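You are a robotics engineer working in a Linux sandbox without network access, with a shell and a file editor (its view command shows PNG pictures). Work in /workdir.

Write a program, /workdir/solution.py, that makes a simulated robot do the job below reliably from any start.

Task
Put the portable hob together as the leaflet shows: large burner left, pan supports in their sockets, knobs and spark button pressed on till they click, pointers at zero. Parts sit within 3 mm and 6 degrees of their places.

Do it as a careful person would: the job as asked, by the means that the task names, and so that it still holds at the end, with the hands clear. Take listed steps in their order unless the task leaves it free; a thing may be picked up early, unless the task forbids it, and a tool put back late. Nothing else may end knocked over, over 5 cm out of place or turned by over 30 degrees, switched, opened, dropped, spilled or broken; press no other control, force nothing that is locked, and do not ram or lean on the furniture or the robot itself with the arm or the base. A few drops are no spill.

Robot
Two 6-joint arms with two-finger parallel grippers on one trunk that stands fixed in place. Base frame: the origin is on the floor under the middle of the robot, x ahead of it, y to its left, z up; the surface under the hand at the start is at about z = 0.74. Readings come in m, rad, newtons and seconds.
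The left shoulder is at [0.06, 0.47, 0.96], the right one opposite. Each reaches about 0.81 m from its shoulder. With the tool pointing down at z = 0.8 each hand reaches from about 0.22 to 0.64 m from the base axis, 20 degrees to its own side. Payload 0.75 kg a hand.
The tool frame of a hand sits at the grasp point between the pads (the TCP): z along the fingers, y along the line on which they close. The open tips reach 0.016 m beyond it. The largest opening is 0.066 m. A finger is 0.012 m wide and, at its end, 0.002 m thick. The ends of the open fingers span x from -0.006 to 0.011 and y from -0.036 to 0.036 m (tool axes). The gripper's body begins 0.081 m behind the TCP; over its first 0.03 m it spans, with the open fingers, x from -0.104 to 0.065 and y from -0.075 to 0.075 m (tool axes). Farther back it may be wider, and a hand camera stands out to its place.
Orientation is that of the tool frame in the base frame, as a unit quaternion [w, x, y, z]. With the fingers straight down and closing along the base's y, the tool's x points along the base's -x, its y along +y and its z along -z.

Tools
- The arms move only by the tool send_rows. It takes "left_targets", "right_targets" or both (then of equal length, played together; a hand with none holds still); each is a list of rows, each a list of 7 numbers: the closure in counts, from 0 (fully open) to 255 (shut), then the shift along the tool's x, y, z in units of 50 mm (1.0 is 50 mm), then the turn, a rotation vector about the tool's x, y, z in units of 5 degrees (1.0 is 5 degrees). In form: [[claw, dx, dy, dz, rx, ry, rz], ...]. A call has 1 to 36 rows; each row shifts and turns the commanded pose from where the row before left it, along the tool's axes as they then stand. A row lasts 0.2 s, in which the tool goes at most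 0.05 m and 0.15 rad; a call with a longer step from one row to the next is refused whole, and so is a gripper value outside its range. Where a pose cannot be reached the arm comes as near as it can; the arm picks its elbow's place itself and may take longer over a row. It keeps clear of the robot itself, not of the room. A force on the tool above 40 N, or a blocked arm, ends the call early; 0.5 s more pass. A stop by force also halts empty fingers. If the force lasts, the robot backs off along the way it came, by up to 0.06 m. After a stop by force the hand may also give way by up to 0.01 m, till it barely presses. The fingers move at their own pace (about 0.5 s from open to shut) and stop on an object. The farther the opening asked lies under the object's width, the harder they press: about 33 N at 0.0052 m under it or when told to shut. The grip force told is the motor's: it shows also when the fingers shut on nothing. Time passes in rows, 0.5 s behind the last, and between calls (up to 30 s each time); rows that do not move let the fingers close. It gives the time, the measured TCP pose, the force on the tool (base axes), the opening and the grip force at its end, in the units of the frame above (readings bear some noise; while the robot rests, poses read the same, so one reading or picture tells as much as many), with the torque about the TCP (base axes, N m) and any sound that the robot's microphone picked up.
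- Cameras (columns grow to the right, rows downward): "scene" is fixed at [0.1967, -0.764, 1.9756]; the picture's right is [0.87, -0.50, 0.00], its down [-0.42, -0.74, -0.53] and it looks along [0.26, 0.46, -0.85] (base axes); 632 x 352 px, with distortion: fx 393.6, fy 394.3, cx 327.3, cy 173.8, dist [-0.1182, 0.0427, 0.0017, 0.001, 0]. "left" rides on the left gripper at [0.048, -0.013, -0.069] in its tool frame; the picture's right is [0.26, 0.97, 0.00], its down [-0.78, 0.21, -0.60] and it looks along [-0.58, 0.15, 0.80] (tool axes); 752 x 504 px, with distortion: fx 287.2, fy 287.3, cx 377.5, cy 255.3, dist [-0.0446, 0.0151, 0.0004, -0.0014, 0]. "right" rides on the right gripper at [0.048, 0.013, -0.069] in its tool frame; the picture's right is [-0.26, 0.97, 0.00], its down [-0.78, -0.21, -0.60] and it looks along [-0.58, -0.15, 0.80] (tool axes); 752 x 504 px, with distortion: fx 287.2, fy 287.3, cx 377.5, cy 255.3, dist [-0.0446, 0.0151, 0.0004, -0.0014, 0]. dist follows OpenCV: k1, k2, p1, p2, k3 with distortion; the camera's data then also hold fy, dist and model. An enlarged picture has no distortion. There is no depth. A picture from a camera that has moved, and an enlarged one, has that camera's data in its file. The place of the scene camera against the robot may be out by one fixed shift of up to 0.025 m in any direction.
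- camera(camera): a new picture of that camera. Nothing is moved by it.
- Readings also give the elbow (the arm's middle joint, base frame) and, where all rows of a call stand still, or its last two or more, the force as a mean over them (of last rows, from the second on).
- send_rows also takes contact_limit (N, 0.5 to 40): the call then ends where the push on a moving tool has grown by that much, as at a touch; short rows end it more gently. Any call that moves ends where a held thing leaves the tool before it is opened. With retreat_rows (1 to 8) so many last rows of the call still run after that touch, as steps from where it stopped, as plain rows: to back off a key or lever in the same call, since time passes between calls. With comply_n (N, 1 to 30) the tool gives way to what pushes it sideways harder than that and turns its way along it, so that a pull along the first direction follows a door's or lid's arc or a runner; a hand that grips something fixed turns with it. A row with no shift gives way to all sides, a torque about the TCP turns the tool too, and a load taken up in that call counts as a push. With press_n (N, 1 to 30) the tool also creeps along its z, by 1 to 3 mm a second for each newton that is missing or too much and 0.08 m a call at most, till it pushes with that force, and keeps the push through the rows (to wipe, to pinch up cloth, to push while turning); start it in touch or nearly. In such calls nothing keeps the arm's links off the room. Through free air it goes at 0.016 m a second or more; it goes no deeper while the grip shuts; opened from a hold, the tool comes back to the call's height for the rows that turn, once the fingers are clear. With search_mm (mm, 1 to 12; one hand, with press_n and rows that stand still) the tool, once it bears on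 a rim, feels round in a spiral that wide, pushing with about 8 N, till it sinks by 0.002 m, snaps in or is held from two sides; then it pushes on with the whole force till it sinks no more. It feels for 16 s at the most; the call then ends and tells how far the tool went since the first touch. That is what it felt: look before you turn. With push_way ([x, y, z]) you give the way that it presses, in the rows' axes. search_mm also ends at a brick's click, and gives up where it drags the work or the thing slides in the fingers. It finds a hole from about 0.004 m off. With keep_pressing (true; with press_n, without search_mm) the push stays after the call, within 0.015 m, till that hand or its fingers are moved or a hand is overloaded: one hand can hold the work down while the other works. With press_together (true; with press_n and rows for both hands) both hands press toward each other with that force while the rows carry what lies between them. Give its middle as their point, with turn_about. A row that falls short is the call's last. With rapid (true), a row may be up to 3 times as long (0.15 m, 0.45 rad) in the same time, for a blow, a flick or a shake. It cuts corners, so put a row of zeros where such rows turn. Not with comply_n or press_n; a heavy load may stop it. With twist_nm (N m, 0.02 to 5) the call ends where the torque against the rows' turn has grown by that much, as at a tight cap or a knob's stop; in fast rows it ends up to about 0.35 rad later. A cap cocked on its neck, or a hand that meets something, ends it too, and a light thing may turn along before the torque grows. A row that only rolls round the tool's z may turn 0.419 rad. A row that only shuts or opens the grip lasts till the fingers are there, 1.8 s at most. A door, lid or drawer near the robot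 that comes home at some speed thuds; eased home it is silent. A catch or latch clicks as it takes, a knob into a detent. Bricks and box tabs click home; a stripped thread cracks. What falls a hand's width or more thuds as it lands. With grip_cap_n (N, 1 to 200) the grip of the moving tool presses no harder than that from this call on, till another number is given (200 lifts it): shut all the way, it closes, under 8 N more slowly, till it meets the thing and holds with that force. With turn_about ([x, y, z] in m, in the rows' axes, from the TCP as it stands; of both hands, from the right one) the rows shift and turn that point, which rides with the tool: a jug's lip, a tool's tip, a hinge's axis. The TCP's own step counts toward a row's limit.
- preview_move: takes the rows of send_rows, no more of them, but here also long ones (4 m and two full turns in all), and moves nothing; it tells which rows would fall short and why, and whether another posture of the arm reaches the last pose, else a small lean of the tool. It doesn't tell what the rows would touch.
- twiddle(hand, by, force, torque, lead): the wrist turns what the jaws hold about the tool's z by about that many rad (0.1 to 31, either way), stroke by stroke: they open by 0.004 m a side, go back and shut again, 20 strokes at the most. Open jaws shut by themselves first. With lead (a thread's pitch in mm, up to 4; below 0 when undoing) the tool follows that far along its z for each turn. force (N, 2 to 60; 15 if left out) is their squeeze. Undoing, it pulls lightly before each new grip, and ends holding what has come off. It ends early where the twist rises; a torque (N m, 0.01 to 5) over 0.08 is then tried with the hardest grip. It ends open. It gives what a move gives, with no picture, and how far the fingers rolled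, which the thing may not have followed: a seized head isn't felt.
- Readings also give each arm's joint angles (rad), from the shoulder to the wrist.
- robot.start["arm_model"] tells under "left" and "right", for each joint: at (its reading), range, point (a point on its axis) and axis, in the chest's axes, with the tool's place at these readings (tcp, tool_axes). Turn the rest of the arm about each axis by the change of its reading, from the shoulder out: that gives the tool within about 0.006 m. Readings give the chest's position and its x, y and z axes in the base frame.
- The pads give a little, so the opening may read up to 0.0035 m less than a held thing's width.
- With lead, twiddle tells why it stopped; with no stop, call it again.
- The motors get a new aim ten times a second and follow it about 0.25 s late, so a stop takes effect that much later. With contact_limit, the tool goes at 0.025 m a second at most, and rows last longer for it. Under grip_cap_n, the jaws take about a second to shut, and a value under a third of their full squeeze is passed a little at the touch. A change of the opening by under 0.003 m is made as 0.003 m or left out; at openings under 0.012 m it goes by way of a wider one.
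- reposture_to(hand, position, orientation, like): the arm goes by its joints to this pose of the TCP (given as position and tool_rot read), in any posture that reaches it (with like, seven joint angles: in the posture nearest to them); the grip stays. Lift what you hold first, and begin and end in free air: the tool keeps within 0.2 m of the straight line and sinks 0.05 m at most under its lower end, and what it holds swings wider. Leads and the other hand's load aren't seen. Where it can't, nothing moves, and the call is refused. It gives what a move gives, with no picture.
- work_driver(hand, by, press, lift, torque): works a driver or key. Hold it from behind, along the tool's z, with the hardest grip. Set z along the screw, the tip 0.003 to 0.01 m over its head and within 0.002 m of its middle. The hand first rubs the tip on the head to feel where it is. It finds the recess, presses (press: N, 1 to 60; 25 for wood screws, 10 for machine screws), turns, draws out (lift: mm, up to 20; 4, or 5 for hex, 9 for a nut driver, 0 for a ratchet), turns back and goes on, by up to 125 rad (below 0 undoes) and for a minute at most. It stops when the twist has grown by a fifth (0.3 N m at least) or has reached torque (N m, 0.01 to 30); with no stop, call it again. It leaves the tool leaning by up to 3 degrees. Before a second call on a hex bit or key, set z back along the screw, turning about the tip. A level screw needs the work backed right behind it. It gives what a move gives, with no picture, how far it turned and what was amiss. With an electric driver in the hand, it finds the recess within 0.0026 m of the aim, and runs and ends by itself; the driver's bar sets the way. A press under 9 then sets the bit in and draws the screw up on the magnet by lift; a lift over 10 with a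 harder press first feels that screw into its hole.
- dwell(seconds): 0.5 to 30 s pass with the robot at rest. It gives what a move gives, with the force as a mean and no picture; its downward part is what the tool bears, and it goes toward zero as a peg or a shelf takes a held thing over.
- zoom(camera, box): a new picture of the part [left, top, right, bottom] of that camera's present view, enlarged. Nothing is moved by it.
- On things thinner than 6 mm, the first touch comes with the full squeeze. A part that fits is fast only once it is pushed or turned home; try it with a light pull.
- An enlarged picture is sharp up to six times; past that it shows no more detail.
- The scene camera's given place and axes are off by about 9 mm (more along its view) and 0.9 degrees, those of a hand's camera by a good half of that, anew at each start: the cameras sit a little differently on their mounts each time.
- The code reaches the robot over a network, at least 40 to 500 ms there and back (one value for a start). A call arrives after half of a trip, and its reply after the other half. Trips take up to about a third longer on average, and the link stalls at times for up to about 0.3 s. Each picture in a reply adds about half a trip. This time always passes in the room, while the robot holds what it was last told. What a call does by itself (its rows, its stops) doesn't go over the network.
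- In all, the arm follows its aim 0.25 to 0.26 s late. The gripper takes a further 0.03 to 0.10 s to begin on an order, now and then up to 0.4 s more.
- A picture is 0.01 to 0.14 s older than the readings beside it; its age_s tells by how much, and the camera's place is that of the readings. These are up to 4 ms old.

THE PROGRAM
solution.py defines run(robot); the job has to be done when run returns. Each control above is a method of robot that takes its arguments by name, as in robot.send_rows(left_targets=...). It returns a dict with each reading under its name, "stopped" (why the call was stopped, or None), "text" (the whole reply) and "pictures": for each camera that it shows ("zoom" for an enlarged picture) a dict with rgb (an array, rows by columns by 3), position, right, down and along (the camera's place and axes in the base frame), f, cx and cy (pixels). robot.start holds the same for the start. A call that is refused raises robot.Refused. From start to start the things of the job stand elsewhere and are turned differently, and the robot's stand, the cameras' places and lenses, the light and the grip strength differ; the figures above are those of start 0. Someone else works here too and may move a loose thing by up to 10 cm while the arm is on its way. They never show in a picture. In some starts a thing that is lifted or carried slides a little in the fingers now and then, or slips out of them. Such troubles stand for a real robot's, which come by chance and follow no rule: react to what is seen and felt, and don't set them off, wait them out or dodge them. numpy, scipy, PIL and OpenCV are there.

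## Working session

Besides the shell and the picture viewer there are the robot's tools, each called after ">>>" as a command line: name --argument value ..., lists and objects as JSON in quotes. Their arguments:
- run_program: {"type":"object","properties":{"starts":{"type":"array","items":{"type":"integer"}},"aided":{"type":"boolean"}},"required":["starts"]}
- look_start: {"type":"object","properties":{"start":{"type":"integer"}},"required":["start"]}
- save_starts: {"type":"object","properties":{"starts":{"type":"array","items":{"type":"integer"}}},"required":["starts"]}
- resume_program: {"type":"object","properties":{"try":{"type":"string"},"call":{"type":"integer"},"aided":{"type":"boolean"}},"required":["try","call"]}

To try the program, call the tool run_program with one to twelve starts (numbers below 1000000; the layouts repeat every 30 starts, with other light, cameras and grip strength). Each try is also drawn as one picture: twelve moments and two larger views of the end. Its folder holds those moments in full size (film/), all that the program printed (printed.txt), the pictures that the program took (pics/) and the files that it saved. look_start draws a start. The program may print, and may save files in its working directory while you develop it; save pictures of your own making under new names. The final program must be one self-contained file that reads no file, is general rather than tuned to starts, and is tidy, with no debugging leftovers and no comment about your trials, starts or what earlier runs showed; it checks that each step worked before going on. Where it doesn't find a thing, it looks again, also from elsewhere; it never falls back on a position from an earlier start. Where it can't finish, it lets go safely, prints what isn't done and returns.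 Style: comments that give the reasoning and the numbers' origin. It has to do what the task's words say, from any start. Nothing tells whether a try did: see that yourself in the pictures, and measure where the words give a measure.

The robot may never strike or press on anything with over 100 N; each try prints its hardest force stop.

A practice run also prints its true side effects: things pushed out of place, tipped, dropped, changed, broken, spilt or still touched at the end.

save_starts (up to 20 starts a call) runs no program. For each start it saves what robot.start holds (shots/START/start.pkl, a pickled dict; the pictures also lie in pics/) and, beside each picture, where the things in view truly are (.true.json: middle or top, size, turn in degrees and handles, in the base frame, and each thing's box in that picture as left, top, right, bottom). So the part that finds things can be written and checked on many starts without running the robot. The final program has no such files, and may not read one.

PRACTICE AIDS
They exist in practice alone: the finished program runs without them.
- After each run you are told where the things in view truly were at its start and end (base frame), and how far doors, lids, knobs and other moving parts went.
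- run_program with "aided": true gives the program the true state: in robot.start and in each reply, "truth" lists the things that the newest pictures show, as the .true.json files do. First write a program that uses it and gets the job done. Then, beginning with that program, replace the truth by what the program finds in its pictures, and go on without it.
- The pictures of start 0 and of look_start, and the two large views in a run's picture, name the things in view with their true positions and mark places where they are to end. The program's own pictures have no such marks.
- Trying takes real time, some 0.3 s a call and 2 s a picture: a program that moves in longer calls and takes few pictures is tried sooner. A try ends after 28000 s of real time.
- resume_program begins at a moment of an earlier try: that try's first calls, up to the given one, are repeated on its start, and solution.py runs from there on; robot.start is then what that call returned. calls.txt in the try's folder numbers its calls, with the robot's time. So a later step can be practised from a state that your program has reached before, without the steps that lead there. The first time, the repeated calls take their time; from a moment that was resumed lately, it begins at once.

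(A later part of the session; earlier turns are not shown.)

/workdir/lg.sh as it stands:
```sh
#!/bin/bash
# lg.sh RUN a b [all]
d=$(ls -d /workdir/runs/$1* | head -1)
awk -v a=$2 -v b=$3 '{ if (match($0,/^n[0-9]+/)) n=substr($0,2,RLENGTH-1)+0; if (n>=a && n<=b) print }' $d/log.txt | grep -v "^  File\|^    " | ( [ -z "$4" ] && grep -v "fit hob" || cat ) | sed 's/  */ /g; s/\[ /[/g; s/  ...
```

```bash
cd /workdir; python sm.py 017; tail -25 runs/017_start9/log.txt | cut -c1-200; tail -25 runs/017_start10/log.txt | cut -c1-200
```

```text
== 017_start1
   n237 t492 SEATED? large burner cap True [ 1.8 -0.5  0. ]
   n240 small burner cap: it has moved
   n391 t804 SEATED? large burner cap True [ 2.2 -0.4  0. ]
   n404 The hob is put together.
   multi: [('left drip liner', 2, 87)]
   forces [(19, 358), (17, 191), (16, 384), (16, 377), (15, 363), (15, 354)]
== 017_start5
   n210 t451 SEATED? small flame ring True [1.8 0.1 0. ]
   n232 small burner cap: it is not where it was expected
   n390 left knob: it is not where it was expected
   n428 t888 SEATED? small burner cap True [2.  0.2 0. ]
   n430 t891 SEATED? right pan support True [ 1.8  0.8 -0. ]
   n433 The hob is put together.
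   multi: [('left pan support', 2, 269)]
   forces [(20, 411), (20, 382), (18, 281), (18, 223), (17, 384), (17, 361)]
== 017_start8
   n97 left drip liner: it is not where it was expected
   n114 left drip liner: it is not where it was expected
   n255   call 256 send_rows stopped in row 7 (right hand): the held thing left the tool; the commanded pose is now the measured one ['heard: thud']
   n255 large burner cap: stopped in row 7 (right hand): the held thing left the tool; the commanded pose is now the measured one
   n322 t772 SEATED? left pan support True [ 2.  -0.3 -0.3]
   n346 t826 SEATED? right pan support True [1.8 0.  0.3]
   n443 t1052 SEATED? large burner cap True [ 2.2 -0.3  0. ]
   n445 t1056 SEATED? left pan support True [ 1.9  0.  -0.4]
   n458 The hob is put together.
   multi: [('right drip liner', 2, 65)]
   forces [(18, 434), (17, 269), (16, 435), (16, 314), (16, 308), (16, 271)]
== 017_start9
   n46 right drip liner: it is not where it was expected
   n70 right drip liner: it is not where it was expected
   n72 right drip liner: no arm can take it to its seat
   n72 right drip liner: no arm can take it to its seat
   n72 right drip liner: no arm can take it to its seat
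   n72 right drip liner: no arm can take it to its seat
   n72 right drip liner: no arm can take it to its seat
   n72 right drip liner: no arm can take it to its seat
   n72 right drip liner: no arm can take it to its seat
   n72 right drip liner: no arm can take it to its seat
   n72 right drip liner: no arm can take it to its seat
   n72 right drip liner: no arm can take it to its seat
   n72 right drip liner: no arm can take it to its seat
   n72 Giving up: the right drip liner could not be fitted
   n73 Not fitted: right drip liner, left drip liner, small burner head, large burner head, large flame ring, small flame ring, large burner cap, small burner cap, left pan supp
   multi: []
   forces [(12, 28), (11, 26), (11, 10), (10, 67), (10, 58), (10, 20)]
== 017_start10
   n125 left drip liner: it is not where it was expected
   n274 small burner cap: no arm can take it to its seat
   n274 small burner cap: no arm can take it to its seat
   n274 small burner cap: no arm can take it to its seat
   n274 small burner cap: no arm can take it to its seat
   n274 small burner cap: no arm can take it to its seat
   n274 small burner cap: no arm can take it to its seat
   n274 small burner cap: no arm can take it to its seat
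   n274 small burner cap: no arm can take it to its seat
   n274 small burner cap: no arm can take it to its seat
   n274 small burner cap: no arm can take it to its seat
   n274 small burner cap: no arm can take it to its seat
   n274 small burner cap: no arm can take it to its seat
   n274 small burner cap: no arm can take it to its seat
   n274 small burner cap: no arm can take it to its seat
   n274 Giving up: the small burner cap could not be fitted
   n275 Not fitted: small burner cap, left pan support, right pan support, right knob, spark button, left knob
   multi: [('right drip liner', 2, 63), ('left drip liner', 2, 93)]
   forces [(17, 112), (16, 229), (15, 182), (14, 215), (14, 126), (14, 72)]
== 017_start11
   n104 t256 SEATED? right drip liner True [ 2.5 -0.4  0. ]
   n438 t867 SEATED? right pan support True [1.8 0.2 0.2]
   n441 The hob is put together.
   multi: [('right drip liner', 2, 45), ('right drip liner', 2, 74), ('left pan support', 2, 269)]
   forces [(23, 419), (18, 418), (18, 395), (17, 281), (16, 422), (16, 414)]
n72 t240 SEATED? right drip liner False [178.9  -2.5   0. ]
right drip liner: no arm can take it to its seat
n72 t240 SEATED? right drip liner False [178.9  -2.5   0. ]
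right drip liner: no arm can take it to its seat
n72 t240 SEATED? right drip liner False [178.9  -2.5   0. ]
right drip liner: no arm can take it to its seat
n72 t240 SEATED? right drip liner False [178.9  -2.5   0. ]
right drip liner: no arm can take it to its seat
n72 t240 SEATED? right drip liner False [178.9  -2.5   0. ]
right drip liner: no arm can take it to its seat
n72 t240 SEATED? right drip liner False [178.9  -2.5   0. ]
right drip liner: no arm can take it to its seat
n72 t240 SEATED? right drip liner False [178.9  -2.5   0. ]
right drip liner: no arm can take it to its seat
n72 t240 SEATED? right drip liner False [178.9  -2.5   0. ]
right drip liner: no arm can take it to its seat
n72 t240 SEATED? right drip liner False [178.9  -2.5   0. ]
right drip liner: no arm can take it to its seat
n72 t240 SEATED? right drip liner False [178.9  -2.5   0. ]
right drip liner: no arm can take it to its seat
n72 t240 SEATED? right drip liner False [178.9  -2.5   0. ]
right drip liner: no arm can take it to its seat
Giving up: the right drip liner could not be fitted
n73 t251   mv r 1 by [-170.5 -369.    22.1] err [ 0.1  1.  -1.5] dq [ 2 -1  6  1 -8  1] F [4 2 2] w 65.9
Not fitted: right drip liner, left drip liner, small burner head, large burner head, large flame ring, small flame ring, large burner cap, small burner cap, left pan support, right pan support, right 
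n274 t613 SEATED? small burner cap False [190. -37.   0.]
small burner cap: no arm can take it to its seat
n274 t613 SEATED? small burner cap False [190. -37.   0.]
small burner cap: no arm can take it to its seat
n274 t613 SEATED? small burner cap False [190. -37.   0.]
small burner cap: no arm can take it to its seat
n274 t613 SEATED? small burner cap False [190. -37.   0.]
small burner cap: no arm can take it to its seat
n274 t613 SEATED? small burner cap False [190. -37.   0.]
small burner cap: no arm can take it to its seat
n274 t613 SEATED? small burner cap False [190. -37.   0.]
small burner cap: no arm can take it to its seat
n274 t613 SEATED? small burner cap False [190. -37.   0.]
small burner cap: no arm can take it to its seat
n274 t613 SEATED? small burner cap False [190. -37.   0.]
small burner cap: no arm can take it to its seat
n274 t613 SEATED? small burner cap False [190. -37.   0.]
small burner cap: no arm can take it to its seat
n274 t613 SEATED? small burner cap False [190. -37.   0.]
small burner cap: no arm can take it to its seat
n274 t613 SEATED? small burner cap False [190. -37.   0.]
small burner cap: no arm can take it to its seat
Giving up: the small burner cap could not be fitted
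n275 t648   mv r 1 by [-240.7 -417.1  156. ] err [-0.5  0.2  0.1] dq [ 2  1 -1 -1  3  1] F [6 1 1] w 65.9
Not fitted: small burner cap, left pan support, right pan support, right knob, spark button, left knob
```

```bash
cd /workdir && ./lg.sh 017_start9 36 72 | head -60; grep "CAL\|stock" runs/017_start10/log.txt | cut -c1-400; for s in 1 5 8 11; do grep "CAL" runs/017_start$s/log.txt | cut -c1-300; done; grep CAL runs/017_start9/log.txt
```

```text
n36 t113 stock [('right drip liner', [463.0, 276.0, 751.0], 0), ('small burner head', [668.0, 162.0, 748.0], 0), ('large burner head', [583.0, 158.0, 749.0], 0), ('right knob', [413.0, 145.0, 744.0], -37), ('spark button', [459.0, 188.0, 745.0], 0), ('left knob', [509.0, 150.0, 744.0], 27)]
n37 t126 mv l 1 by [67. 89. -5.8] err [-0.5 -2.3 -0.1] dq [-5 4 -6 1 5 -2] F [-8 3 -1] w 65.9
n38 t126 stock [('left drip liner', [620.0, 285.0, 751.0], 0)]
n39 t137 mv l 1 by [-213.1 158. 64.1] err [0.7 1.5 2.4] dq [6 2 -10 0 9 11] F [4 -1 2] w 65.9
n40 t143 mv r 1 by [176.4 -36.3 -55.6] err [-0.8 -0.3 -1.6] dq [0 1 4 -1 -1 6] F [-7 -1 -2] w 65.9
n41 t143 stock [('small flame ring', [406.0, -360.0, 747.0], 0), ('left pan support', [615.0, -487.0, 749.0], 44), ('right pan support', [444.0, -485.0, 748.0], 44)]
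n42 t160 mv r 1 by [58.7 95.9 1.6] err [-0.7 1.5 -0.] dq [3 -3 4 -1 -3 3] F [-7 -1 -2] w 65.9
n43 t160 stock [('large flame ring', [570.0, -362.0, 749.0], 0), ('large burner cap', [482.0, -362.0, 748.0], 0), ('small burner cap', [652.0, -363.0, 749.0], 0)]
CHECKPOINT 43
n43 t160 SEATED? right drip liner False [501.9 -45.6 0.]
n43 t160 ROUTE right drip liner left az 40 lean 43 bot -> az -14 lean 43 bot [0. 90. 0.]
n44 t171 mv r 1 by [-232.3 -61.7 55.8] err [0.3 0.8 -1.1] dq [2 1 3 0 -5 6] F [5 1 2] w 65.9
n45 t175 mv l 2 by [68.3 -202.3 -239.] err [-1.6 -0.2 -0.2] dq [-4 -1 4 2 0 -2] F [0 1 2] w 9.4
n46 t175 fit Liner57 sup 0.22 n 24 d [-0.2 0.1 0.] [22.4 -3.2 0.8]
right drip liner: it is not where it was expected
n47 t180 mv l 1 by [29.3 27.7 175.2] err [0.9 -0.3 -1.2] dq [1 4 -2 0 -2 2] F [0 -1 -3] w 65.5
n48 t180 stock [('right drip liner', [435.0, 292.0, 751.0], 0)]
n48 t180 SEATED? right drip liner False [525.6 -46. 0.]
n48 t180 ROUTE right drip liner left az 55 lean 43 bot -> az -14 lean 43 bot [0. 90. 0.]
n49 t186 mv l 2 by [-40.6 -26. -174.3] err [1.3 -2. -1.1] dq [0 6 -8 1 -2 1] F [0 0 2] w 10.1
n50 t186 fit Liner57 sup 0.93 n 133 d [-0.1 -0.1 0.] [-0. -1.9 -3.7]
n51 t188 mv l 1 by [8.4 14. -20.7] err [-2.5 1.8 -1.4] dq [-1 -2 11 -2 -5 -3] F [1 -2 2] w 10.1
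n52 t188 fit Liner57 sup 0.95 n 121 d [-0. 0.1 0.] [-0.6 1.2 -0.6]
n53 t192 mv l 1 by [10.8 12.2 -15.6] err [-1.8 0.5 -0.] dq [-1 -4 8 -2 -4 5] F [1 -1 2] w 10.1
n54 t194 opening (0,) 1.6 32.2
n55 t196 mv l 1 by [0. -0. 28.] err [-0.5 0.8 -2.] dq [0 5 2 2 -2 0] F [3 -4 -5] w 1.6
n56 t202 mv l 3 by [149.7 -263.5 67.2] err [-3.1 -0. -2.4] dq [-4 -4 14 5 -5 -3] F [0 0 1] w 1.6
n57 t202 held Liner57 sup 0.87 n 86 d [-0.4 -0.5 -0.2] [0.1 -0.8 -0.4]
n57 t202 held vs seat [0.4 -0.4 -0.7 -0.4 -3.5 39.3]
n58 t205 mv l 1 by [3. 0.2 -7.8] err [-1. -0.7 -1.3] dq [-3 2 1 9 1 -6] F [-6 7 0] w 1.6
n59 t205 held Liner57 sup 0.82 n 81 d [0. 0. 0.] [0. -0.1 -0.1]
n59 t205 held vs seat [0.3 0.1 -0. 0.4 -1. 30.]
n60 t208 mv l 1 by [0.6 0.8 -6.9] err [-0.2 -0.4 -0.8] dq [-1 1 3 6 -4 -3] F [1 -1 1] w 1.6
n61 t208 held Liner57 sup 0.88 n 87 d [0. -0. -0.] [-0. -0.1 -0.2]
n61 t208 held vs seat [0.1 -0. -0.1 -0. -0.8 22.1]
n62 t212 mv l 2 by [0.6 0.2 -14.] err [-0.2 0.3 -0.8] dq [0 0 3 4 -1 -5] F [-2 2 2] w 1.6
n63 t212 held Liner57 sup 0.79 n 61 d [-0. 0. 0.] [0. -0. -0.1]
n63 t212 held vs seat [0.1 -0.1 0.1 -0.7 0.7 7.7]
n64 t216 mv l 1 by [-0.4 -0.8 -9.6] err [1.6 -0.2 2.7] dq [1 1 -10 -1 7 -1] F [-4 3 2] w 1.6
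n65 t216 held Liner57 sup 0.78 n 49 d [-0.1 0. 0.] [0.1 -0. -0.1]
n65 t216 held vs seat [-0.1 -0.3 0.3 0.4 0.9 -0.1]
n66 t220 opening (10.0,) 10.5 0.0
n67 t223 mv l 1 by [-27. 6.3 30.5] err [-0.5 0.2 2.3] dq [-2 -7 9 12 -3 -16] F [7 -8 -3] w 10.5
n67 t223 SEATED? right drip liner False [180.2 1.1 0.]
n67 t223 ROUTE right drip liner right az 6 lean 43 bot -> az -24 lean 43 bot [0. -90. 0.]
n68 t228 mv l 1 by [-195.3 428.3 192.8] err [0.8 0.9 0.] dq [3 1 -1 1 -2 4] F [5 0 2] w 10.5
n69 t234 mv r 2 by [187.9 387.6 -188.8] err [-1.8 -1. 0.3] dq [0 -8 12 3 -4 -5] F [0 1 2] w 10.1
n70 t234 fit Liner57 sup 0.38 n 45 d [0.7 -0.4 -0.] [1.2 -0.8 -0.1]
right drip liner: it is not where it was expected
n71 t240 mv r 1 by [-16. -18.7 164.4] err [0.1 0.3 3.1] dq [1 -5 1 -4 -3 1] F [0 0 -3] w 65.9
n72 t240 stock [('right drip liner', [603.0, -27.0, 794.0], 0)]
n72 t240 SEATED? right drip liner False [178.9 -2.5 0.]
right drip liner: no arm can take it to its seat
n72 t240 SEATED? right drip liner False [178.9 -2.5 0.]
right drip liner: no arm can take it to its seat
n72 t240 SEATED? right drip liner False [178.9 -2.5 0.]
right drip liner: no arm can take it to its seat
n72 t240 SEATED? right drip liner False [178.9 -2.5 0.]
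right drip liner: no arm can take it to its seat
n72 t240 SEATED? right drip liner False [178.9 -2.5 0.]
n18 t47 CAL right [-0.   -0.18  0.13  2.14 -0.92 -0.38 -0.05  0.22 -0.5   0.33] [ 0.   -0.   -0.81] [-0.81 -0.2  -0.18] [ 2.42  2.59 -9.96] [  0.     0.     0.01 571.03 -97.41 797.  ]
n35 t104 CAL left [-0.59  0.38 -0.07  6.81  1.33 -0.64  0.22 -0.17  1.56  0.8 ] [-12.    -9.58   0.6 ] [-0.23 -0.01 -0.03] [ -0.15  -0.31 -13.33] [  0.     0.     0.01 571.03 -97.41 797.  ]
n38 t115 stock [('right drip liner', [437.0, 299.0, 750.0], 0), ('small burner head', [640.0, 178.0, 746.0], 0), ('large burner head', [554.0, 177.0, 748.0], 0), ('right knob', [480.0, 168.0, 743.0], 25), ('spark button', [431.0, 207.0, 741.0], 0), ('left knob', [384.0, 166.0, 743.0], -40)]
n40 t133 stock [('left drip liner', [596.0, 302.0, 748.0], 0), ('small burner cap', [566.0, 2.0, 798.0], 0)]
n43 t149 stock [('large flame ring', [565.0, -346.0, 746.0], 0), ('small flame ring', [400.0, -349.0, 748.0], 0), ('large burner cap', [476.0, -349.0, 750.0], 0), ('left pan support', [611.0, -471.0, 748.0], 46), ('right pan support', [441.0, -473.0, 748.0], 46)]
n132 t326 stock [('left drip liner', [600.0, 291.0, 750.0], 0)]
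n18 t45 CAL right [-0.   -0.15 -0.04 -1.46 -0.69 -2.8   0.26 -0.13  0.22 -0.26] [ 0.   -0.   -0.72] [-0.01  0.2   0.  ] [ 5.32 -1.45  4.45] [   0.      0.     -0.04  557.85 -112.47  797.  ]
n34 t90 CAL left [ 0.24 -0.23 -0.22 -1.67  0.03  2.41  0.55 -0.48 -0.69 -0.14] [ 7.24 -0.11 -0.54] [-0.29  0.16  0.19] [1.89 4.18 6.92] [   0.      0.     -0.04  557.85 -112.47  797.  ]
n18 t43 CAL right [-0.   -0.36 -0.   -1.16 -0.7   2.39  0.21  0.47  0.38  0.43] [-0.   -0.01 -1.26] [0.41 0.04 0.09] [ 3.58 -2.8   2.26] [   0.      0.     -0.01  590.91 -114.41  797.  ]
n34 t86 CAL left [-0.26  0.12 -0.07  0.26  1.47  0.52  0.03 -0.19 -0.49 -0.31] [ 9.99 -2.4  -0.4 ] [-0.46 -0.14 -0.11] [2.96 1.05 5.8 ] [   0.      0.     -0.01  590.91 -114.41  797.  ]
n18 t56 CAL right [-0.    0.17  0.28 -3.33 -1.29 -2.82 -0.03 -0.25  0.21  0.72] [-0.   -0.01  0.37] [0.32 0.68 0.35] [ 4.48 -4.11  7.15] [   0.      0.     -0.01  600.56 -116.    797.  ]
n34 t106 CAL left [-0.06  0.09 -0.34 -1.16  2.84  1.14  0.58 -0.31 -0.1   0.35] [22.56 -3.69  0.44] [-0.13  0.67  0.53] [-0.08 -1.65  2.68] [   0.      0.     -0.01  600.56 -116.    797.  ]
n19 t56 CAL right [ 0.   -0.28 -0.05  1.02  1.07  0.17 -0.11 -0.59  1.06 -0.24] [-0.02 -0.01 -3.49] [0.07 0.14 0.11] [-0.26 -0.73 -4.77] [   0.      0.      0.    577.1  -100.22  797.  ]
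n35 t103 CAL left [-0.44  0.21  0.21  3.13  0.56  3.07 -0.39  0.6  -0.35  0.68] [-3.83 -5.75 -3.33] [0.  0.1 0.2] [-2.13  2.74 -2.15] [   0.      0.      0.    577.1  -100.22  797.  ]
n18 t56 CAL right [ 0.   -0.34  0.09 -1.28 -0.89  2.87  0.3   0.28  0.47  0.36] [ 0.    0.01 -0.83] [0.05 0.07 0.12] [4.05 6.61 4.43] [   0.      0.      0.01  602.7  -115.78  797.  ]
n34 t108 CAL left [-1.36  0.3   0.28  3.74 -0.06 -2.52 -0.27  0.03  0.32  0.13] [ 9.62 -5.76 -0.45] [0.19 0.13 0.02] [-2.05  3.79 -1.88] [   0.      0.      0.01  602.7  -115.78  797.  ]
```

```bash
cd /workdir && cat t.py; cat e2.py; cat ov.py; cat tr.py
```

```text
from off import *
import time
class FR: pass
def truth(s):
    T={}
    for c in('scene','left','right'):
        for t in json.load(open(f'shots/{s}/pics/000_{c}.true.json'))['things']: T[(t['name'],tuple(t['centre']))]=t
    return list(T.values())
def setup(s):
    r=FR(); r.start=pickle.load(open(f'shots/{s}/start.pkl','rb')); arms=[Arm(r,'left'),Arm(r,'right')]; room=Room(); tr=truth(s)
    h=[t for t in tr if t['name']=='portable hob'][0]
    room.hob=shift(h['centre'][0]*1e3,h['centre'][1]*1e3,HOB_TOP)@turn(2,(h['yaw']+90)*DEG)@shift(26,0,0)
    for p in room.parts:
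        key={'knob':'hob knob'}.get(p.name.split(' ',1)[1],p.name.split(' ',1)[1] if p.name.split()[0] in('left','right') else p.name)
        t=[t for t in tr if t['name']==key][0]; tr.remove(t)
        p.pose=shift(t['centre'][0]*1e3,t['centre'][1]*1e3,t['foot_top_z'][0]*1e3)@turn(2,(t['yaw']+90+45*(key=='pan support'))*DEG)
    return arms,room
if __name__=='__main__':
  for s in (0,):
    arms,room=setup(s)
    for p in room.parts:
        goal=room.hob@p.seat;t=time.time();out=[]
        def show(a,src,dst):
            c,h1,h2=room.plan(a,p,src,dst)
            if not np.isfinite(c): return f'{a.side} -'
            G1,G2=src@h1,dst@h2
            f=lambda G:'az%4.0f lean%3.0f %s'%(np.arctan2(G[1,2],G[0,2])/DEG,np.arccos(-G[2,2])/DEG,'top' if G[2,0]>0 else 'bot')
            return f'{a.side} {c:.1f} {f(G1)} -> {f(G2)}'
        print(p.name,[show(a,p.pose,goal) for a in arms],round(time.time()-t,2))
        st=room.hob@(shift(0,LEFT,0) if p.kind.__class__ in(Liner,Head) else shift(-110,45,0))
        if p.name in('right drip liner','small burner head','right knob','spark button'): print('    via',show(arms[0],p.pose,st),'|',show(arms[1],st,goal))
        p.pose=goal@turn(2,np.pi/4*isinstance(p.kind,Support))
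# detector vs truth on survey pictures
from off import *
from t import setup
import sys,time
runs=sys.argv[1:] or ['013','014']
for r in runs:
  for d in sorted(glob.glob('/workdir/runs/'+r+'*')):
    s=int(d.split('start')[1]); L=Log(d); _,W=setup(s%30 if s>=40 else s)
    ns=sorted({nt['n'] for nt in L.notes if nt['kind']=='fit' and nt['spot']})
    for n in ns:
        v=getview(L,n); hob=v.note['hob']; out=[]; t=time.process_time(); got=set()
        for name,k in [(n,KINDS[n]) for n in ("Cap29","Cap22","Knob18")]:
            for level in (BOARD-2,HOB_TOP):
                for f in spot(v,k,level):
                    if over_hob(apply(inv(hob),f.pose[:3,3]))!=(level==HOB_TOP): continue
                    p=min(W.parts,key=lambda p:norm(p.pose[:2,3]-f.pose[:2,3])); dd=norm(p.pose[:2,3]-f.pose[:2,3])
                    ok=dd<25 and p.kind.radius==k.radius and type(p.kind) is type(k)
                    if ok: got.add(p.name); out.append('%s:%.2f'%(name,f.support))
                    else: out.append('FALSE(%s %.2f %s near %s %.0f)'%(name,f.support,np.round(f.pose[:3,3]),p.name,dd))
        missed=[p.name for p in W.parts if p.name not in got and p.kind.__class__ in (Cap,Knob) and v.sees(apply(p.pose,ring_points(p.kind.radius+6,p.kind.height,16))).mean()>.9]
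        print(os.path.basename(d),n,' '.join(out),'MISSED',missed,'%.1fs'%(time.process_time()-t))
"""python ov.py RUN cols scale n n ... : pictures with the fitted outlines; n may be a:b"""
import sys
from off import *
def overlay(L,n,plain=False):
    im=L.pic(n)['rgb']; im=(255*(im/255.)**.75).astype(np.uint8); y=16
    for nt in L.notes:
        if nt['n']==n and nt['kind']=='fit' and not plain and (not nt['spot'] or nt['support']>.5):
            col=(0,255,255) if 'hob' in nt['name'] else (0,255,0) if nt['support']>.65 else (255,0,255)
            im=draw(im,nt['pix'],col); y+=18; cv2.putText(im,'%s %.2f %d'%(nt['name'],nt['support'],nt['count']),(4,y),0,.55,(255,255,0),1,cv2.LINE_AA)
    cv2.putText(im,str(n),(4,16),0,.6,(255,255,0),2,cv2.LINE_AA); return im
if __name__=='__main__':
    ims=[]
    for a in sys.argv[3:]:
        if 'start' in a: L=Log(a); continue
        if ':' in a: lo,hi=map(int,a.split(':')); ims+=[overlay(L,n) for n in sorted(L.file) if lo<=n<=hi]
        else: ims.append(overlay(L,int(a.rstrip('p')),a.endswith('p')))
    tile(ims,int(sys.argv[1]),scale=float(sys.argv[2]))
"""python tr.py RUN a:b name name.. : truth at pictures"""
import sys
from off import *
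L=Log(sys.argv[1]); lo,hi=map(int,sys.argv[2].split(':'))
for n in sorted(L.file):
    if lo<=n<=hi:
        print(n,' | '.join('%s %s t%s y%d z%s'%(t['name'][:14],[round(1e3*v) for v in t['centre'][:2]],t['tilt'],t['yaw'],[round(1e3*v) for v in t.get('foot_top_z',[])]) for t in L.by[n][3]['truth'] if any(k in t['name'] for k in sys.argv[3:]) and 'board' not in t['name']))
```

```bash
cd /workdir && for a in "5 225 236" "5 385 394" "8 90 118" "10 108 134"; do set -- $a; echo "-- $1"; ./lg.sh 017_start$1 $2 $3 | grep -v " mv \|held vs" | cut -c1-150; done; python ov.py 3 0.7 017_start9 70 017_start10 40 125 017_start8 97 114 017_start5 390
```

```text
-- 5
n226 t484 held Cap29 sup 0.83 n 68 d [0. -0. 0.] [-0. 0. -0.]
n227 t487 opening (66.0,) 65.9 0.1
n229 t489 fit Cap29 sup 0.94 n 90 d [-0. 0. -0.] [-0.9 0.5 -0.5]
n229 t489 fit Cap29 sup 0.94 n 90 d [-0.7 1.1 0.] [-1. 0.4 -0.7]
n229 t489 SEATED? large burner cap True [1. -0.5 0.]
CHECKPOINT 229
n229 t489 SEATED? small burner cap False [375.3 -89. 0.]
n229 t489 ROUTE small burner cap left az -10 lean 10 top -> az -40 lean 10 top [-120. 145. 0.]
n232 t508 fit Cap22 sup 0.31 n 30 d [0. -0. -0.] [-3.3 2.5 -7.6]
small burner cap: it is not where it was expected
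n234 t510 stock []
n236 t515 stock []
-- 5
n386 t808 opening (32.0,) 31.7 0.0
n388 t810 fit Button9 sup 0.90 n 65 d [-0. 0.1 -0.] [-0.2 -0.1 0.4]
n388 t810 fit Button9 sup 0.99 n 71 d [1.1 -4.1 0.] [1. 0.2 0.3]
n388 t810 SEATED? spark button True [0.2 0.4 0.]
CHECKPOINT 388
n388 t810 SEATED? left knob False [541.3 -49.6 110.8]
n388 t810 ROUTE left knob left az 110 lean 25 top -> az -0 lean 25 top [-120. 90. 1.2]
n390 t819 fit Knob18 sup 0.11 n 4 d [0. -0. -0.] [-6.8 12.5 -0.2]
left knob: it is not where it was expected
n392 t823 stock [('left knob', [513.0, 164.0, 748.0], 24)]
n392 t823 SEATED? left knob False [191.8 -49.7 24.7]
n392 t823 ROUTE left knob left az 24 lean 20 top -> az -0 lean 20 top [-120. 90. 1.2]
n394 t827 fit Knob18 sup 0.88 n 56 d [0.1 -0.1 -4.4] [0.1 -0.3 0.2]
-- 8
n91 t262 held Liner57 sup 0.88 n 59 d [-0.1 0.1 0.1] [0.2 -0. -0.2]
n92 t265 opening (10.0,) 10.5 0.1
n94 t268 fit Liner57 sup 0.80 n 80 d [0.2 -0. -0.] [0.5 -0.1 0.]
n94 t268 fit Liner57 sup 0.80 n 80 d [0.2 -0. -0.] [0.5 -0.1 -0.]
n94 t268 SEATED? right drip liner True [0.5 0. 0.]
CHECKPOINT 94
n94 t268 SEATED? left drip liner False [323.4 -44.8 0.]
n94 t268 ROUTE left drip liner left az-110 lean 43 bot -> az -71 lean 43 bot [0. 90. 0.]
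n97 t276 fit Liner57 sup 0.08 n 11 d [-0.4 -0.2 0.] [-10.1 -8.4 4.1]
left drip liner: it is not where it was expected
n99 t280 stock [('left drip liner', [571.0, 245.0, 751.0], 0)]
n99 t280 SEATED? left drip liner False [272.6 -45.7 0.]
n99 t280 ROUTE left drip liner left az -90 lean 43 bot -> az -71 lean 43 bot [0. 90. 0.]
n101 t285 fit Liner57 sup 0.88 n 122 d [0. -0.2 -0.] [-0.6 -0.1 -3.9]
n103 t288 fit Liner57 sup 0.89 n 116 d [-0. -0.3 -0.] [-0.1 -0.5 0.]
n105 t293 opening (0,) 2.4 27.2
n108 t300 held Liner57 sup 0.50 n 57 d [-1.2 -1.4 5.1] [-1.9 0. -0.2]
n110 t303 held Liner57 sup 0.86 n 96 d [0.6 0.6 -0.8] [-0.3 0.3 0.7]
n112 t306 held Liner57 sup 0.84 n 94 d [-0. 0. -0.] [-0. 0. -0.]
n114 t310 held Liner57 sup 0.18 n 13 d [0. 0. 0.] [0.3 0.3 -0.1]
left drip liner: it is not where it was expected
n118 t323 opening (10.0,) 10.3 0.2
-- 10
n109 t281 held Liner57 sup 0.66 n 48 d [-2.2 -0.9 0.8] [0.3 1.9 8.7]
n111 t284 held Liner57 sup 0.55 n 40 d [0.1 -0.1 0.] [-0.7 0.1 0.1]
n113 t287 held Liner57 sup 0.70 n 51 d [0.7 -6.7 -0.3] [-0.2 0.3 0.6]
n115 t290 held Liner57 sup 0.72 n 50 d [0.1 -4.6 -0.1] [-0.2 -0. 0.5]
n117 t293 held Liner57 sup 0.67 n 70 d [1.4 -0.8 0.6] [-0.2 0.2 -3.1]
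n119 t297 held Liner57 sup 0.63 n 66 d [-0.1 -0. -0.1] [0. 0.1 -0.1]
n121 t299 held Liner57 sup 0.64 n 67 d [0.1 -0. 0.] [-0. 0.2 -0.1]
n123 t302 held Liner57 sup 0.65 n 56 d [-3.3 0.1 -2.3] [0.2 -0.6 1.3]
n125 t306 held Liner57 sup 0.11 n 8 d [-0. 0. 0.] [0. 0.2 -0.]
left drip liner: it is not where it was expected
n129 t317 opening (10.0,) 9.4 0.1
n132 t326 stock [('left drip liner', [600.0, 291.0, 750.0], 0)]
n132 t326 SEATED? left drip liner False [300.2 -47. 0.]
n132 t326 ROUTE left drip liner left az -75 lean 43 bot -> az -74 lean 43 bot [0. 90. 0.]
```

View /workdir/v/m.png

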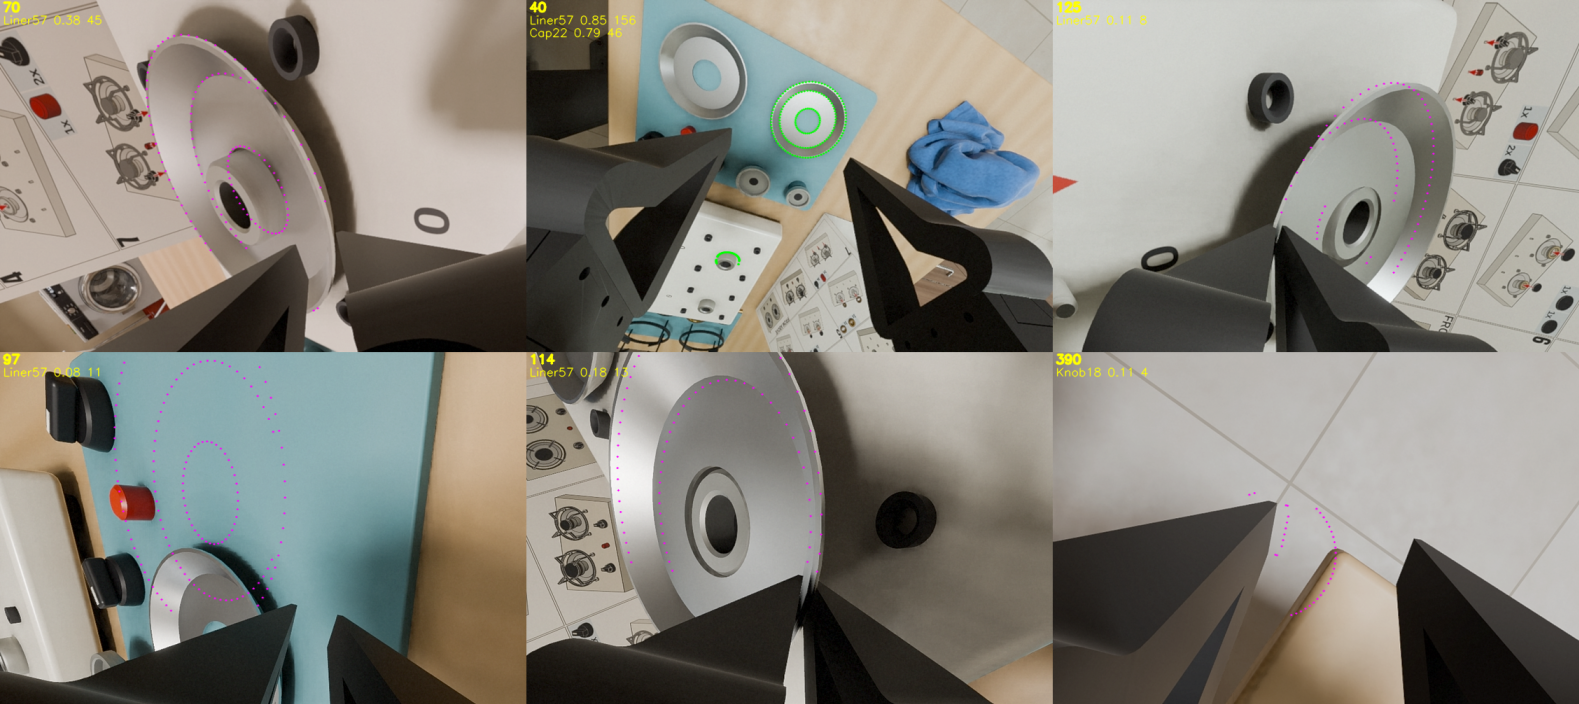

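```bash
cd /workdir && ./lg.sh 017_start8 104 118 | cut -c1-150; python tr.py 017_start8 103:121 liner;  ./lg.sh 017_start10 87 129 | cut -c1-150; python tr.py 017_start10 87:133 liner; python ov.py 4 0.55 017_start8 108:114 017_start10 89:125
```

```text
n104 t291 mv l 1 by [-0.8 -15.3 -17.7] err [-0.5 -0.9 -1.4] dq [-2 2 1 -1 -3 -1] F [-6 0 2] w 9.7
n105 t293 opening (0,) 2.4 27.2
n106 t296 mv l 1 by [0. -0. 28.] err [-1.7 0.1 -3.1] dq [0 5 2 0 0 -2] F [8 -1 -5] w 2.4
n107 t300 mv l 3 by [15.8 -273. 65.9] err [-1.9 1. -5.6] dq [0 3 11 -6 -6 11] F [-3 2 0] w 2.4
n108 t300 held Liner57 sup 0.50 n 57 d [-1.2 -1.4 5.1] [-1.9 0. -0.2]
n108 t300 held vs seat [-0.1 -5.2 -2.9 -2.6 1.6 37.3]
n109 t303 mv l 1 by [0.3 -0.5 -6.1] err [-0.8 -0.3 -0.1] dq [-1 0 -1 0 3 6] F [-6 4 2] w 2.4
n110 t303 held Liner57 sup 0.86 n 96 d [0.6 0.6 -0.8] [-0.3 0.3 0.7]
n110 t303 held vs seat [-0.8 0.7 0. -0.7 0.9 31.5]
n111 t306 mv l 1 by [0.1 0.1 -7.8] err [2. 0.7 1.9] dq [4 -1 -2 -8 -1 7] F [-6 3 1] w 2.4
n112 t306 held Liner57 sup 0.84 n 94 d [-0. 0. -0.] [-0. 0. -0.]
n112 t306 held vs seat [1.6 0.7 -0.1 1.9 -0.1 23.]
n113 t310 mv l 2 by [-2.1 -0.4 -16.4] err [1.2 -0.9 4.7] dq [2 -4 -2 -14 2 15] F [0 2 5] w 2.4
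n114 t310 held Liner57 sup 0.18 n 13 d [0. 0. 0.] [0.3 0.3 -0.1]
left drip liner: it is not where it was expected
n115 t314 mv l 1 by [0. -0. 28.] err [-1.3 0.6 -1.1] dq [0 -2 7 -2 0 0] F [10 -5 -4] w 2.4
n116 t318 mv l 3 by [-12.5 273.4 -61.3] err [-3.4 2.4 -2.6] dq [4 -4 18 -2 -7 9] F [1 1 2] w 2.4
n117 t321 mv l 1 by [3.7 -2.6 -25.3] err [1.3 0.9 1.] dq [2 -1 -2 0 0 -3] F [-7 1 5] w 2.4
n118 t323 opening (10.0,) 10.3 0.2
103 drip liner [559, 253] t0 y-91 z[748, 762] | drip liner [592, -195] t0 y-71 z[797, 811]
108 drip liner [590, -16] t3 y-73 z[828, 851] | drip liner [592, -195] t0 y-71 z[797, 811]
110 drip liner [592, -16] t2 y-70 z[823, 843] | drip liner [592, -195] t0 y-71 z[797, 811]
112 drip liner [594, -15] t2 y-70 z[817, 837] | drip liner [592, -195] t0 y-71 z[797, 811]
114 drip liner [593, -16] t2 y-71 z[809, 828] | drip liner [592, -195] t0 y-71 z[797, 811]
121 drip liner [559, 253] t0 y-93 z[748, 762] | drip liner [592, -195] t0 y-71 z[797, 811]
n87 t242 mv r 2 by [1.4 2.5 -12.4] err [-0.2 0.6 1.4] dq [1 -2 -1 2 2 2] F [-1 0 2] w 1.4
n88 t242 held Liner57 sup 0.93 n 68 d [0.1 -0. 0.1] [0.1 0.1 -0.2]
n88 t242 held vs seat [0.2 0.1 -0.2 -0.8 -0.4 9.8]
n89 t245 mv r 1 by [0.5 -0.9 -11.7] err [0.3 0.8 2.7] dq [0 -5 -2 2 1 2] F [-5 -3 5] w 1.4
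n90 t245 held Liner57 sup 0.74 n 46 d [0. -0. 0.] [0. 0. -0.1]
n90 t245 held vs seat [0.3 0.2 -0.1 -1.1 -0.4 0.5]
n91 t247 opening (10.0,) 10.4 0.1
n92 t250 mv r 1 by [-24.8 13.7 30.5] err [1.2 0.5 1.6] dq [-1 1 -8 2 5 -9] F [5 7 -2] w 10.4
n93 t250 fit Liner57 sup 0.69 n 62 d [0.1 0.3 -0.] [-0.8 -0.2 0.3]
n93 t250 fit Liner57 sup 0.53 n 49 d [1.3 0.2 0.] [-0.6 1.6 -1.3]
n93 t250 SEATED? right drip liner True [0.8 0.3 0.]
CHECKPOINT 93
n93 t250 SEATED? left drip liner False [310.8 -49. 0.]
n93 t250 ROUTE left drip liner left az 30 lean 43 bot -> az -9 lean 43 bot [0. 90. 0.]
n94 t255 mv r 1 by [-175.7 -275.4 194.] err [0.8 2.7 2.1] dq [13 2 -8 -5 3 6] F [5 2 1] w 10.4
n95 t259 mv l 1 by [193.9 -162.8 -240.9] err [-0.8 0.3 -2.7] dq [1 3 3 1 -6 -4] F [-4 3 2] w 9.0
n96 t259 fit Liner57 sup 0.90 n 123 d [-0.1 0.4 0.] [-0.1 -1.8 -2.9]
n97 t262 mv l 1 by [15.4 6.4 -18.2] err [0.1 1.2 -1.9] dq [4 2 0 -5 -6 5] F [-5 3 3] w 9.0
n98 t262 fit Liner57 sup 0.86 n 118 d [-0.1 0.4 0.] [0.1 0.8 -0.]
n99 t264 mv l 1 by [13.5 7.4 -14.6] err [-0.9 -2.7 -0.1] dq [-3 -2 3 1 -7 -1] F [-4 2 3] w 9.0
n100 t266 opening (0,) 1.4 30.0
n101 t268 mv l 1 by [0. -0. 28.] err [-1.2 0.3 -1.3] dq [0 1 1 -7 0 3] F [6 -5 -4] w 1.4
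n102 t272 mv l 2 by [-33.5 -274. 66.1] err [-1.2 -2.6 -1.8] dq [-3 5 -4 -1 -3 1] F [-6 8 1] w 1.4
n103 t272 held Liner57 sup 0.55 n 66 d [-1.5 -0.2 -2.3] [0. -1.8 0.]
n103 t272 held vs seat [-0.7 -2.3 1. 0.3 -1.9 40.3]
n104 t274 mv l 1 by [1.1 2.3 -7.9] err [-0.5 0.8 -2.3] dq [0 3 2 -1 1 -1] F [-4 4 1] w 1.4
n105 t274 held Liner57 sup 0.58 n 70 d [0. 0. 0.] [0. 0. 0.2]
n105 t274 held vs seat [-0.1 -0.1 0.1 -0.5 0.2 29.3]
n106 t277 mv l 1 by [0. -0.3 -6.3] err [1.2 -0.2 2.8] dq [0 -3 0 7 -1 -9] F [1 -2 2] w 1.4
n107 t277 held Liner57 sup 0.49 n 59 d [0.1 -0. -0.] [0.1 0. -0.1]
n107 t277 held vs seat [-0.1 -0.5 0.1 0.6 0.7 24.8]
n108 t281 mv l 2 by [-1. 0. -16.5] err [-1.1 1. -3.2] dq [1 2 3 -7 0 11] F [-3 3 2] w 1.4
n109 t281 held Liner57 sup 0.66 n 48 d [-2.2 -0.9 0.8] [0.3 1.9 8.7]
n109 t281 held vs seat [1. -1.5 -1.5 5.8 3.5 1.9]
n110 t284 mv l 1 by [-6.4 -0.6 -2.1] err [6.9 1.3 2.3] dq [10 2 -6 11 -12 13] F [5 -2 -1] w 1.4
n111 t284 held Liner57 sup 0.55 n 40 d [0.1 -0.1 0.] [-0.7 0.1 0.1]
n111 t284 held vs seat [0.5 -0.6 -0.8 5.6 3.7 1.3]
n112 t287 mv l 1 by [-6.6 -0.1 -2.5] err [6.2 5.3 4.4] dq [11 -9 7 12 -4 16] F [12 -9 -5] w 1.4
n113 t287 held Liner57 sup 0.70 n 51 d [0.7 -6.7 -0.3] [-0.2 0.3 0.6]
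n113 t287 held vs seat [-4.1 -1.8 -4.5 5.5 3.4 1.4]
n114 t290 mv l 1 by [-7.6 -5. -3.8] err [6.9 3.9 3.2] dq [11 -2 -2 10 -4 18] F [2 4 -1] w 1.4
n115 t290 held Liner57 sup 0.72 n 50 d [0.1 -4.6 -0.1] [-0.2 -0. 0.5]
n115 t290 held vs seat [-2.2 -1.7 -3.5 5.5 4. 1.3]
n116 t293 mv l 1 by [0. -0. 38.7] err [-10.7 -5.3 -2.6] dq [-19 -5 14 -1 5 4] F [7 -10 -3] w 1.4
n117 t293 held Liner57 sup 0.67 n 70 d [1.4 -0.8 0.6] [-0.2 0.2 -3.1]
n117 t293 held vs seat [-3.5 -1.7 -5.5 0.3 -10.6 39.3]
n118 t297 mv l 1 by [4.9 2.3 -8.4] err [-5.5 -1.7 -1.7] dq [-10 -1 7 1 7 2] F [-6 9 0] w 1.4
n119 t297 held Liner57 sup 0.63 n 66 d [-0.1 -0. -0.1] [0. 0.1 -0.1]
n119 t297 held vs seat [0.3 0.4 -0.3 -3.4 -4.2 29.5]
n120 t299 mv l 1 by [5. 1.1 -6.7] err [-2.4 -1.6 0.6] dq [-5 -2 1 -1 3 5] F [-7 8 1] w 1.4
n121 t299 held Liner57 sup 0.64 n 67 d [0.1 -0. 0.] [-0. 0.2 -0.1]
n121 t299 held vs seat [0.1 0.2 -0.5 -1. -4. 23.3]
n122 t302 mv l 2 by [3. 2.2 -15.5] err [-0.6 -2.1 0.7] dq [-3 -1 2 3 -6 4] F [-4 7 2] w 1.4
n123 t302 held Liner57 sup 0.65 n 56 d [-3.3 0.1 -2.3] [0.2 -0.6 1.3]
n123 t302 held vs seat [0.9 -4. 0.5 1.5 -0. 11.6]
n124 t306 mv l 1 by [-0.3 1.2 -9.7] err [1. -1.8 5.6] dq [-3 1 -16 6 9 2] F [-6 10 4] w 2.2
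n125 t306 held Liner57 sup 0.11 n 8 d [-0. 0. 0.] [0. 0.2 -0.]
left drip liner: it is not where it was expected
n126 t309 mv l 1 by [0. -0. 28.] err [-1.5 -0. -1.2] dq [-2 2 -1 -2 5 5] F [7 -10 -3] w 1.4
n127 t313 mv l 3 by [41.7 274.9 -60.3] err [-2.3 -1.4 -1.] dq [-6 3 -3 -10 10 5] F [0 0 1] w 1.4
n128 t316 mv l 1 by [2.3 0.3 -27.5] err [2.4 -2.6 3.3] dq [-4 1 -12 0 9 17] F [-5 2 6] w 1.4
n129 t317 opening (10.0,) 9.4 0.1
88 drip liner [574, -195] t0 y-171 z[806, 821] | drip liner [609, 292] t0 y-90 z[748, 762]
90 drip liner [574, -195] t0 y-171 z[797, 812] | drip liner [609, 292] t0 y-90 z[748, 762]
93 drip liner [574, -195] t0 y-171 z[797, 811] | drip liner [609, 292] t0 y-90 z[748, 762]
96 drip liner [574, -195] t0 y-171 z[797, 811] | drip liner [609, 292] t0 y-90 z[748, 762]
98 drip liner [574, -195] t0 y-171 z[797, 811] | drip liner [609, 292] t0 y-90 z[748, 762]
103 drip liner [574, -195] t0 y-171 z[797, 811] | drip liner [572, -17] t2 y-128 z[835, 855]
105 drip liner [574, -195] t0 y-171 z[797, 811] | drip liner [573, -15] t1 y-129 z[826, 843]
107 drip liner [574, -195] t0 y-171 z[797, 811] | drip liner [574, -16] t1 y-129 z[822, 838]
109 drip liner [574, -195] t0 y-171 z[797, 811] | drip liner [572, -15] t1 y-129 z[803, 819]
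111 drip liner [574, -195] t0 y-171 z[797, 811] | drip liner [572, -15] t2 y-129 z[801, 820]
113 drip liner [573, -194] t0 y-171 z[797, 811] | drip liner [572, -14] t4 y-133 z[798, 822]
115 drip liner [573, -194] t0 y-171 z[797, 811] | drip liner [571, -14] t3 y-132 z[800, 821]
117 drip liner [573, -194] t0 y-171 z[797, 811] | drip liner [560, -20] t4 y-133 z[835, 859]
119 drip liner [573, -194] t0 y-171 z[797, 811] | drip liner [561, -14] t2 y-128 z[828, 846]
121 drip liner [573, -194] t0 y-171 z[797, 811] | drip liner [563, -15] t1 y-128 z[822, 839]
123 drip liner [573, -194] t0 y-171 z[797, 811] | drip liner [565, -15] t2 y-128 z[810, 829]
125 drip liner [573, -194] t0 y-171 z[797, 811] | drip liner [566, -16] t5 y-128 z[805, 832]
132 drip liner [573, -194] t0 y-171 z[797, 811] | drip liner [613, 283] t0 y-95 z[748, 762]
```

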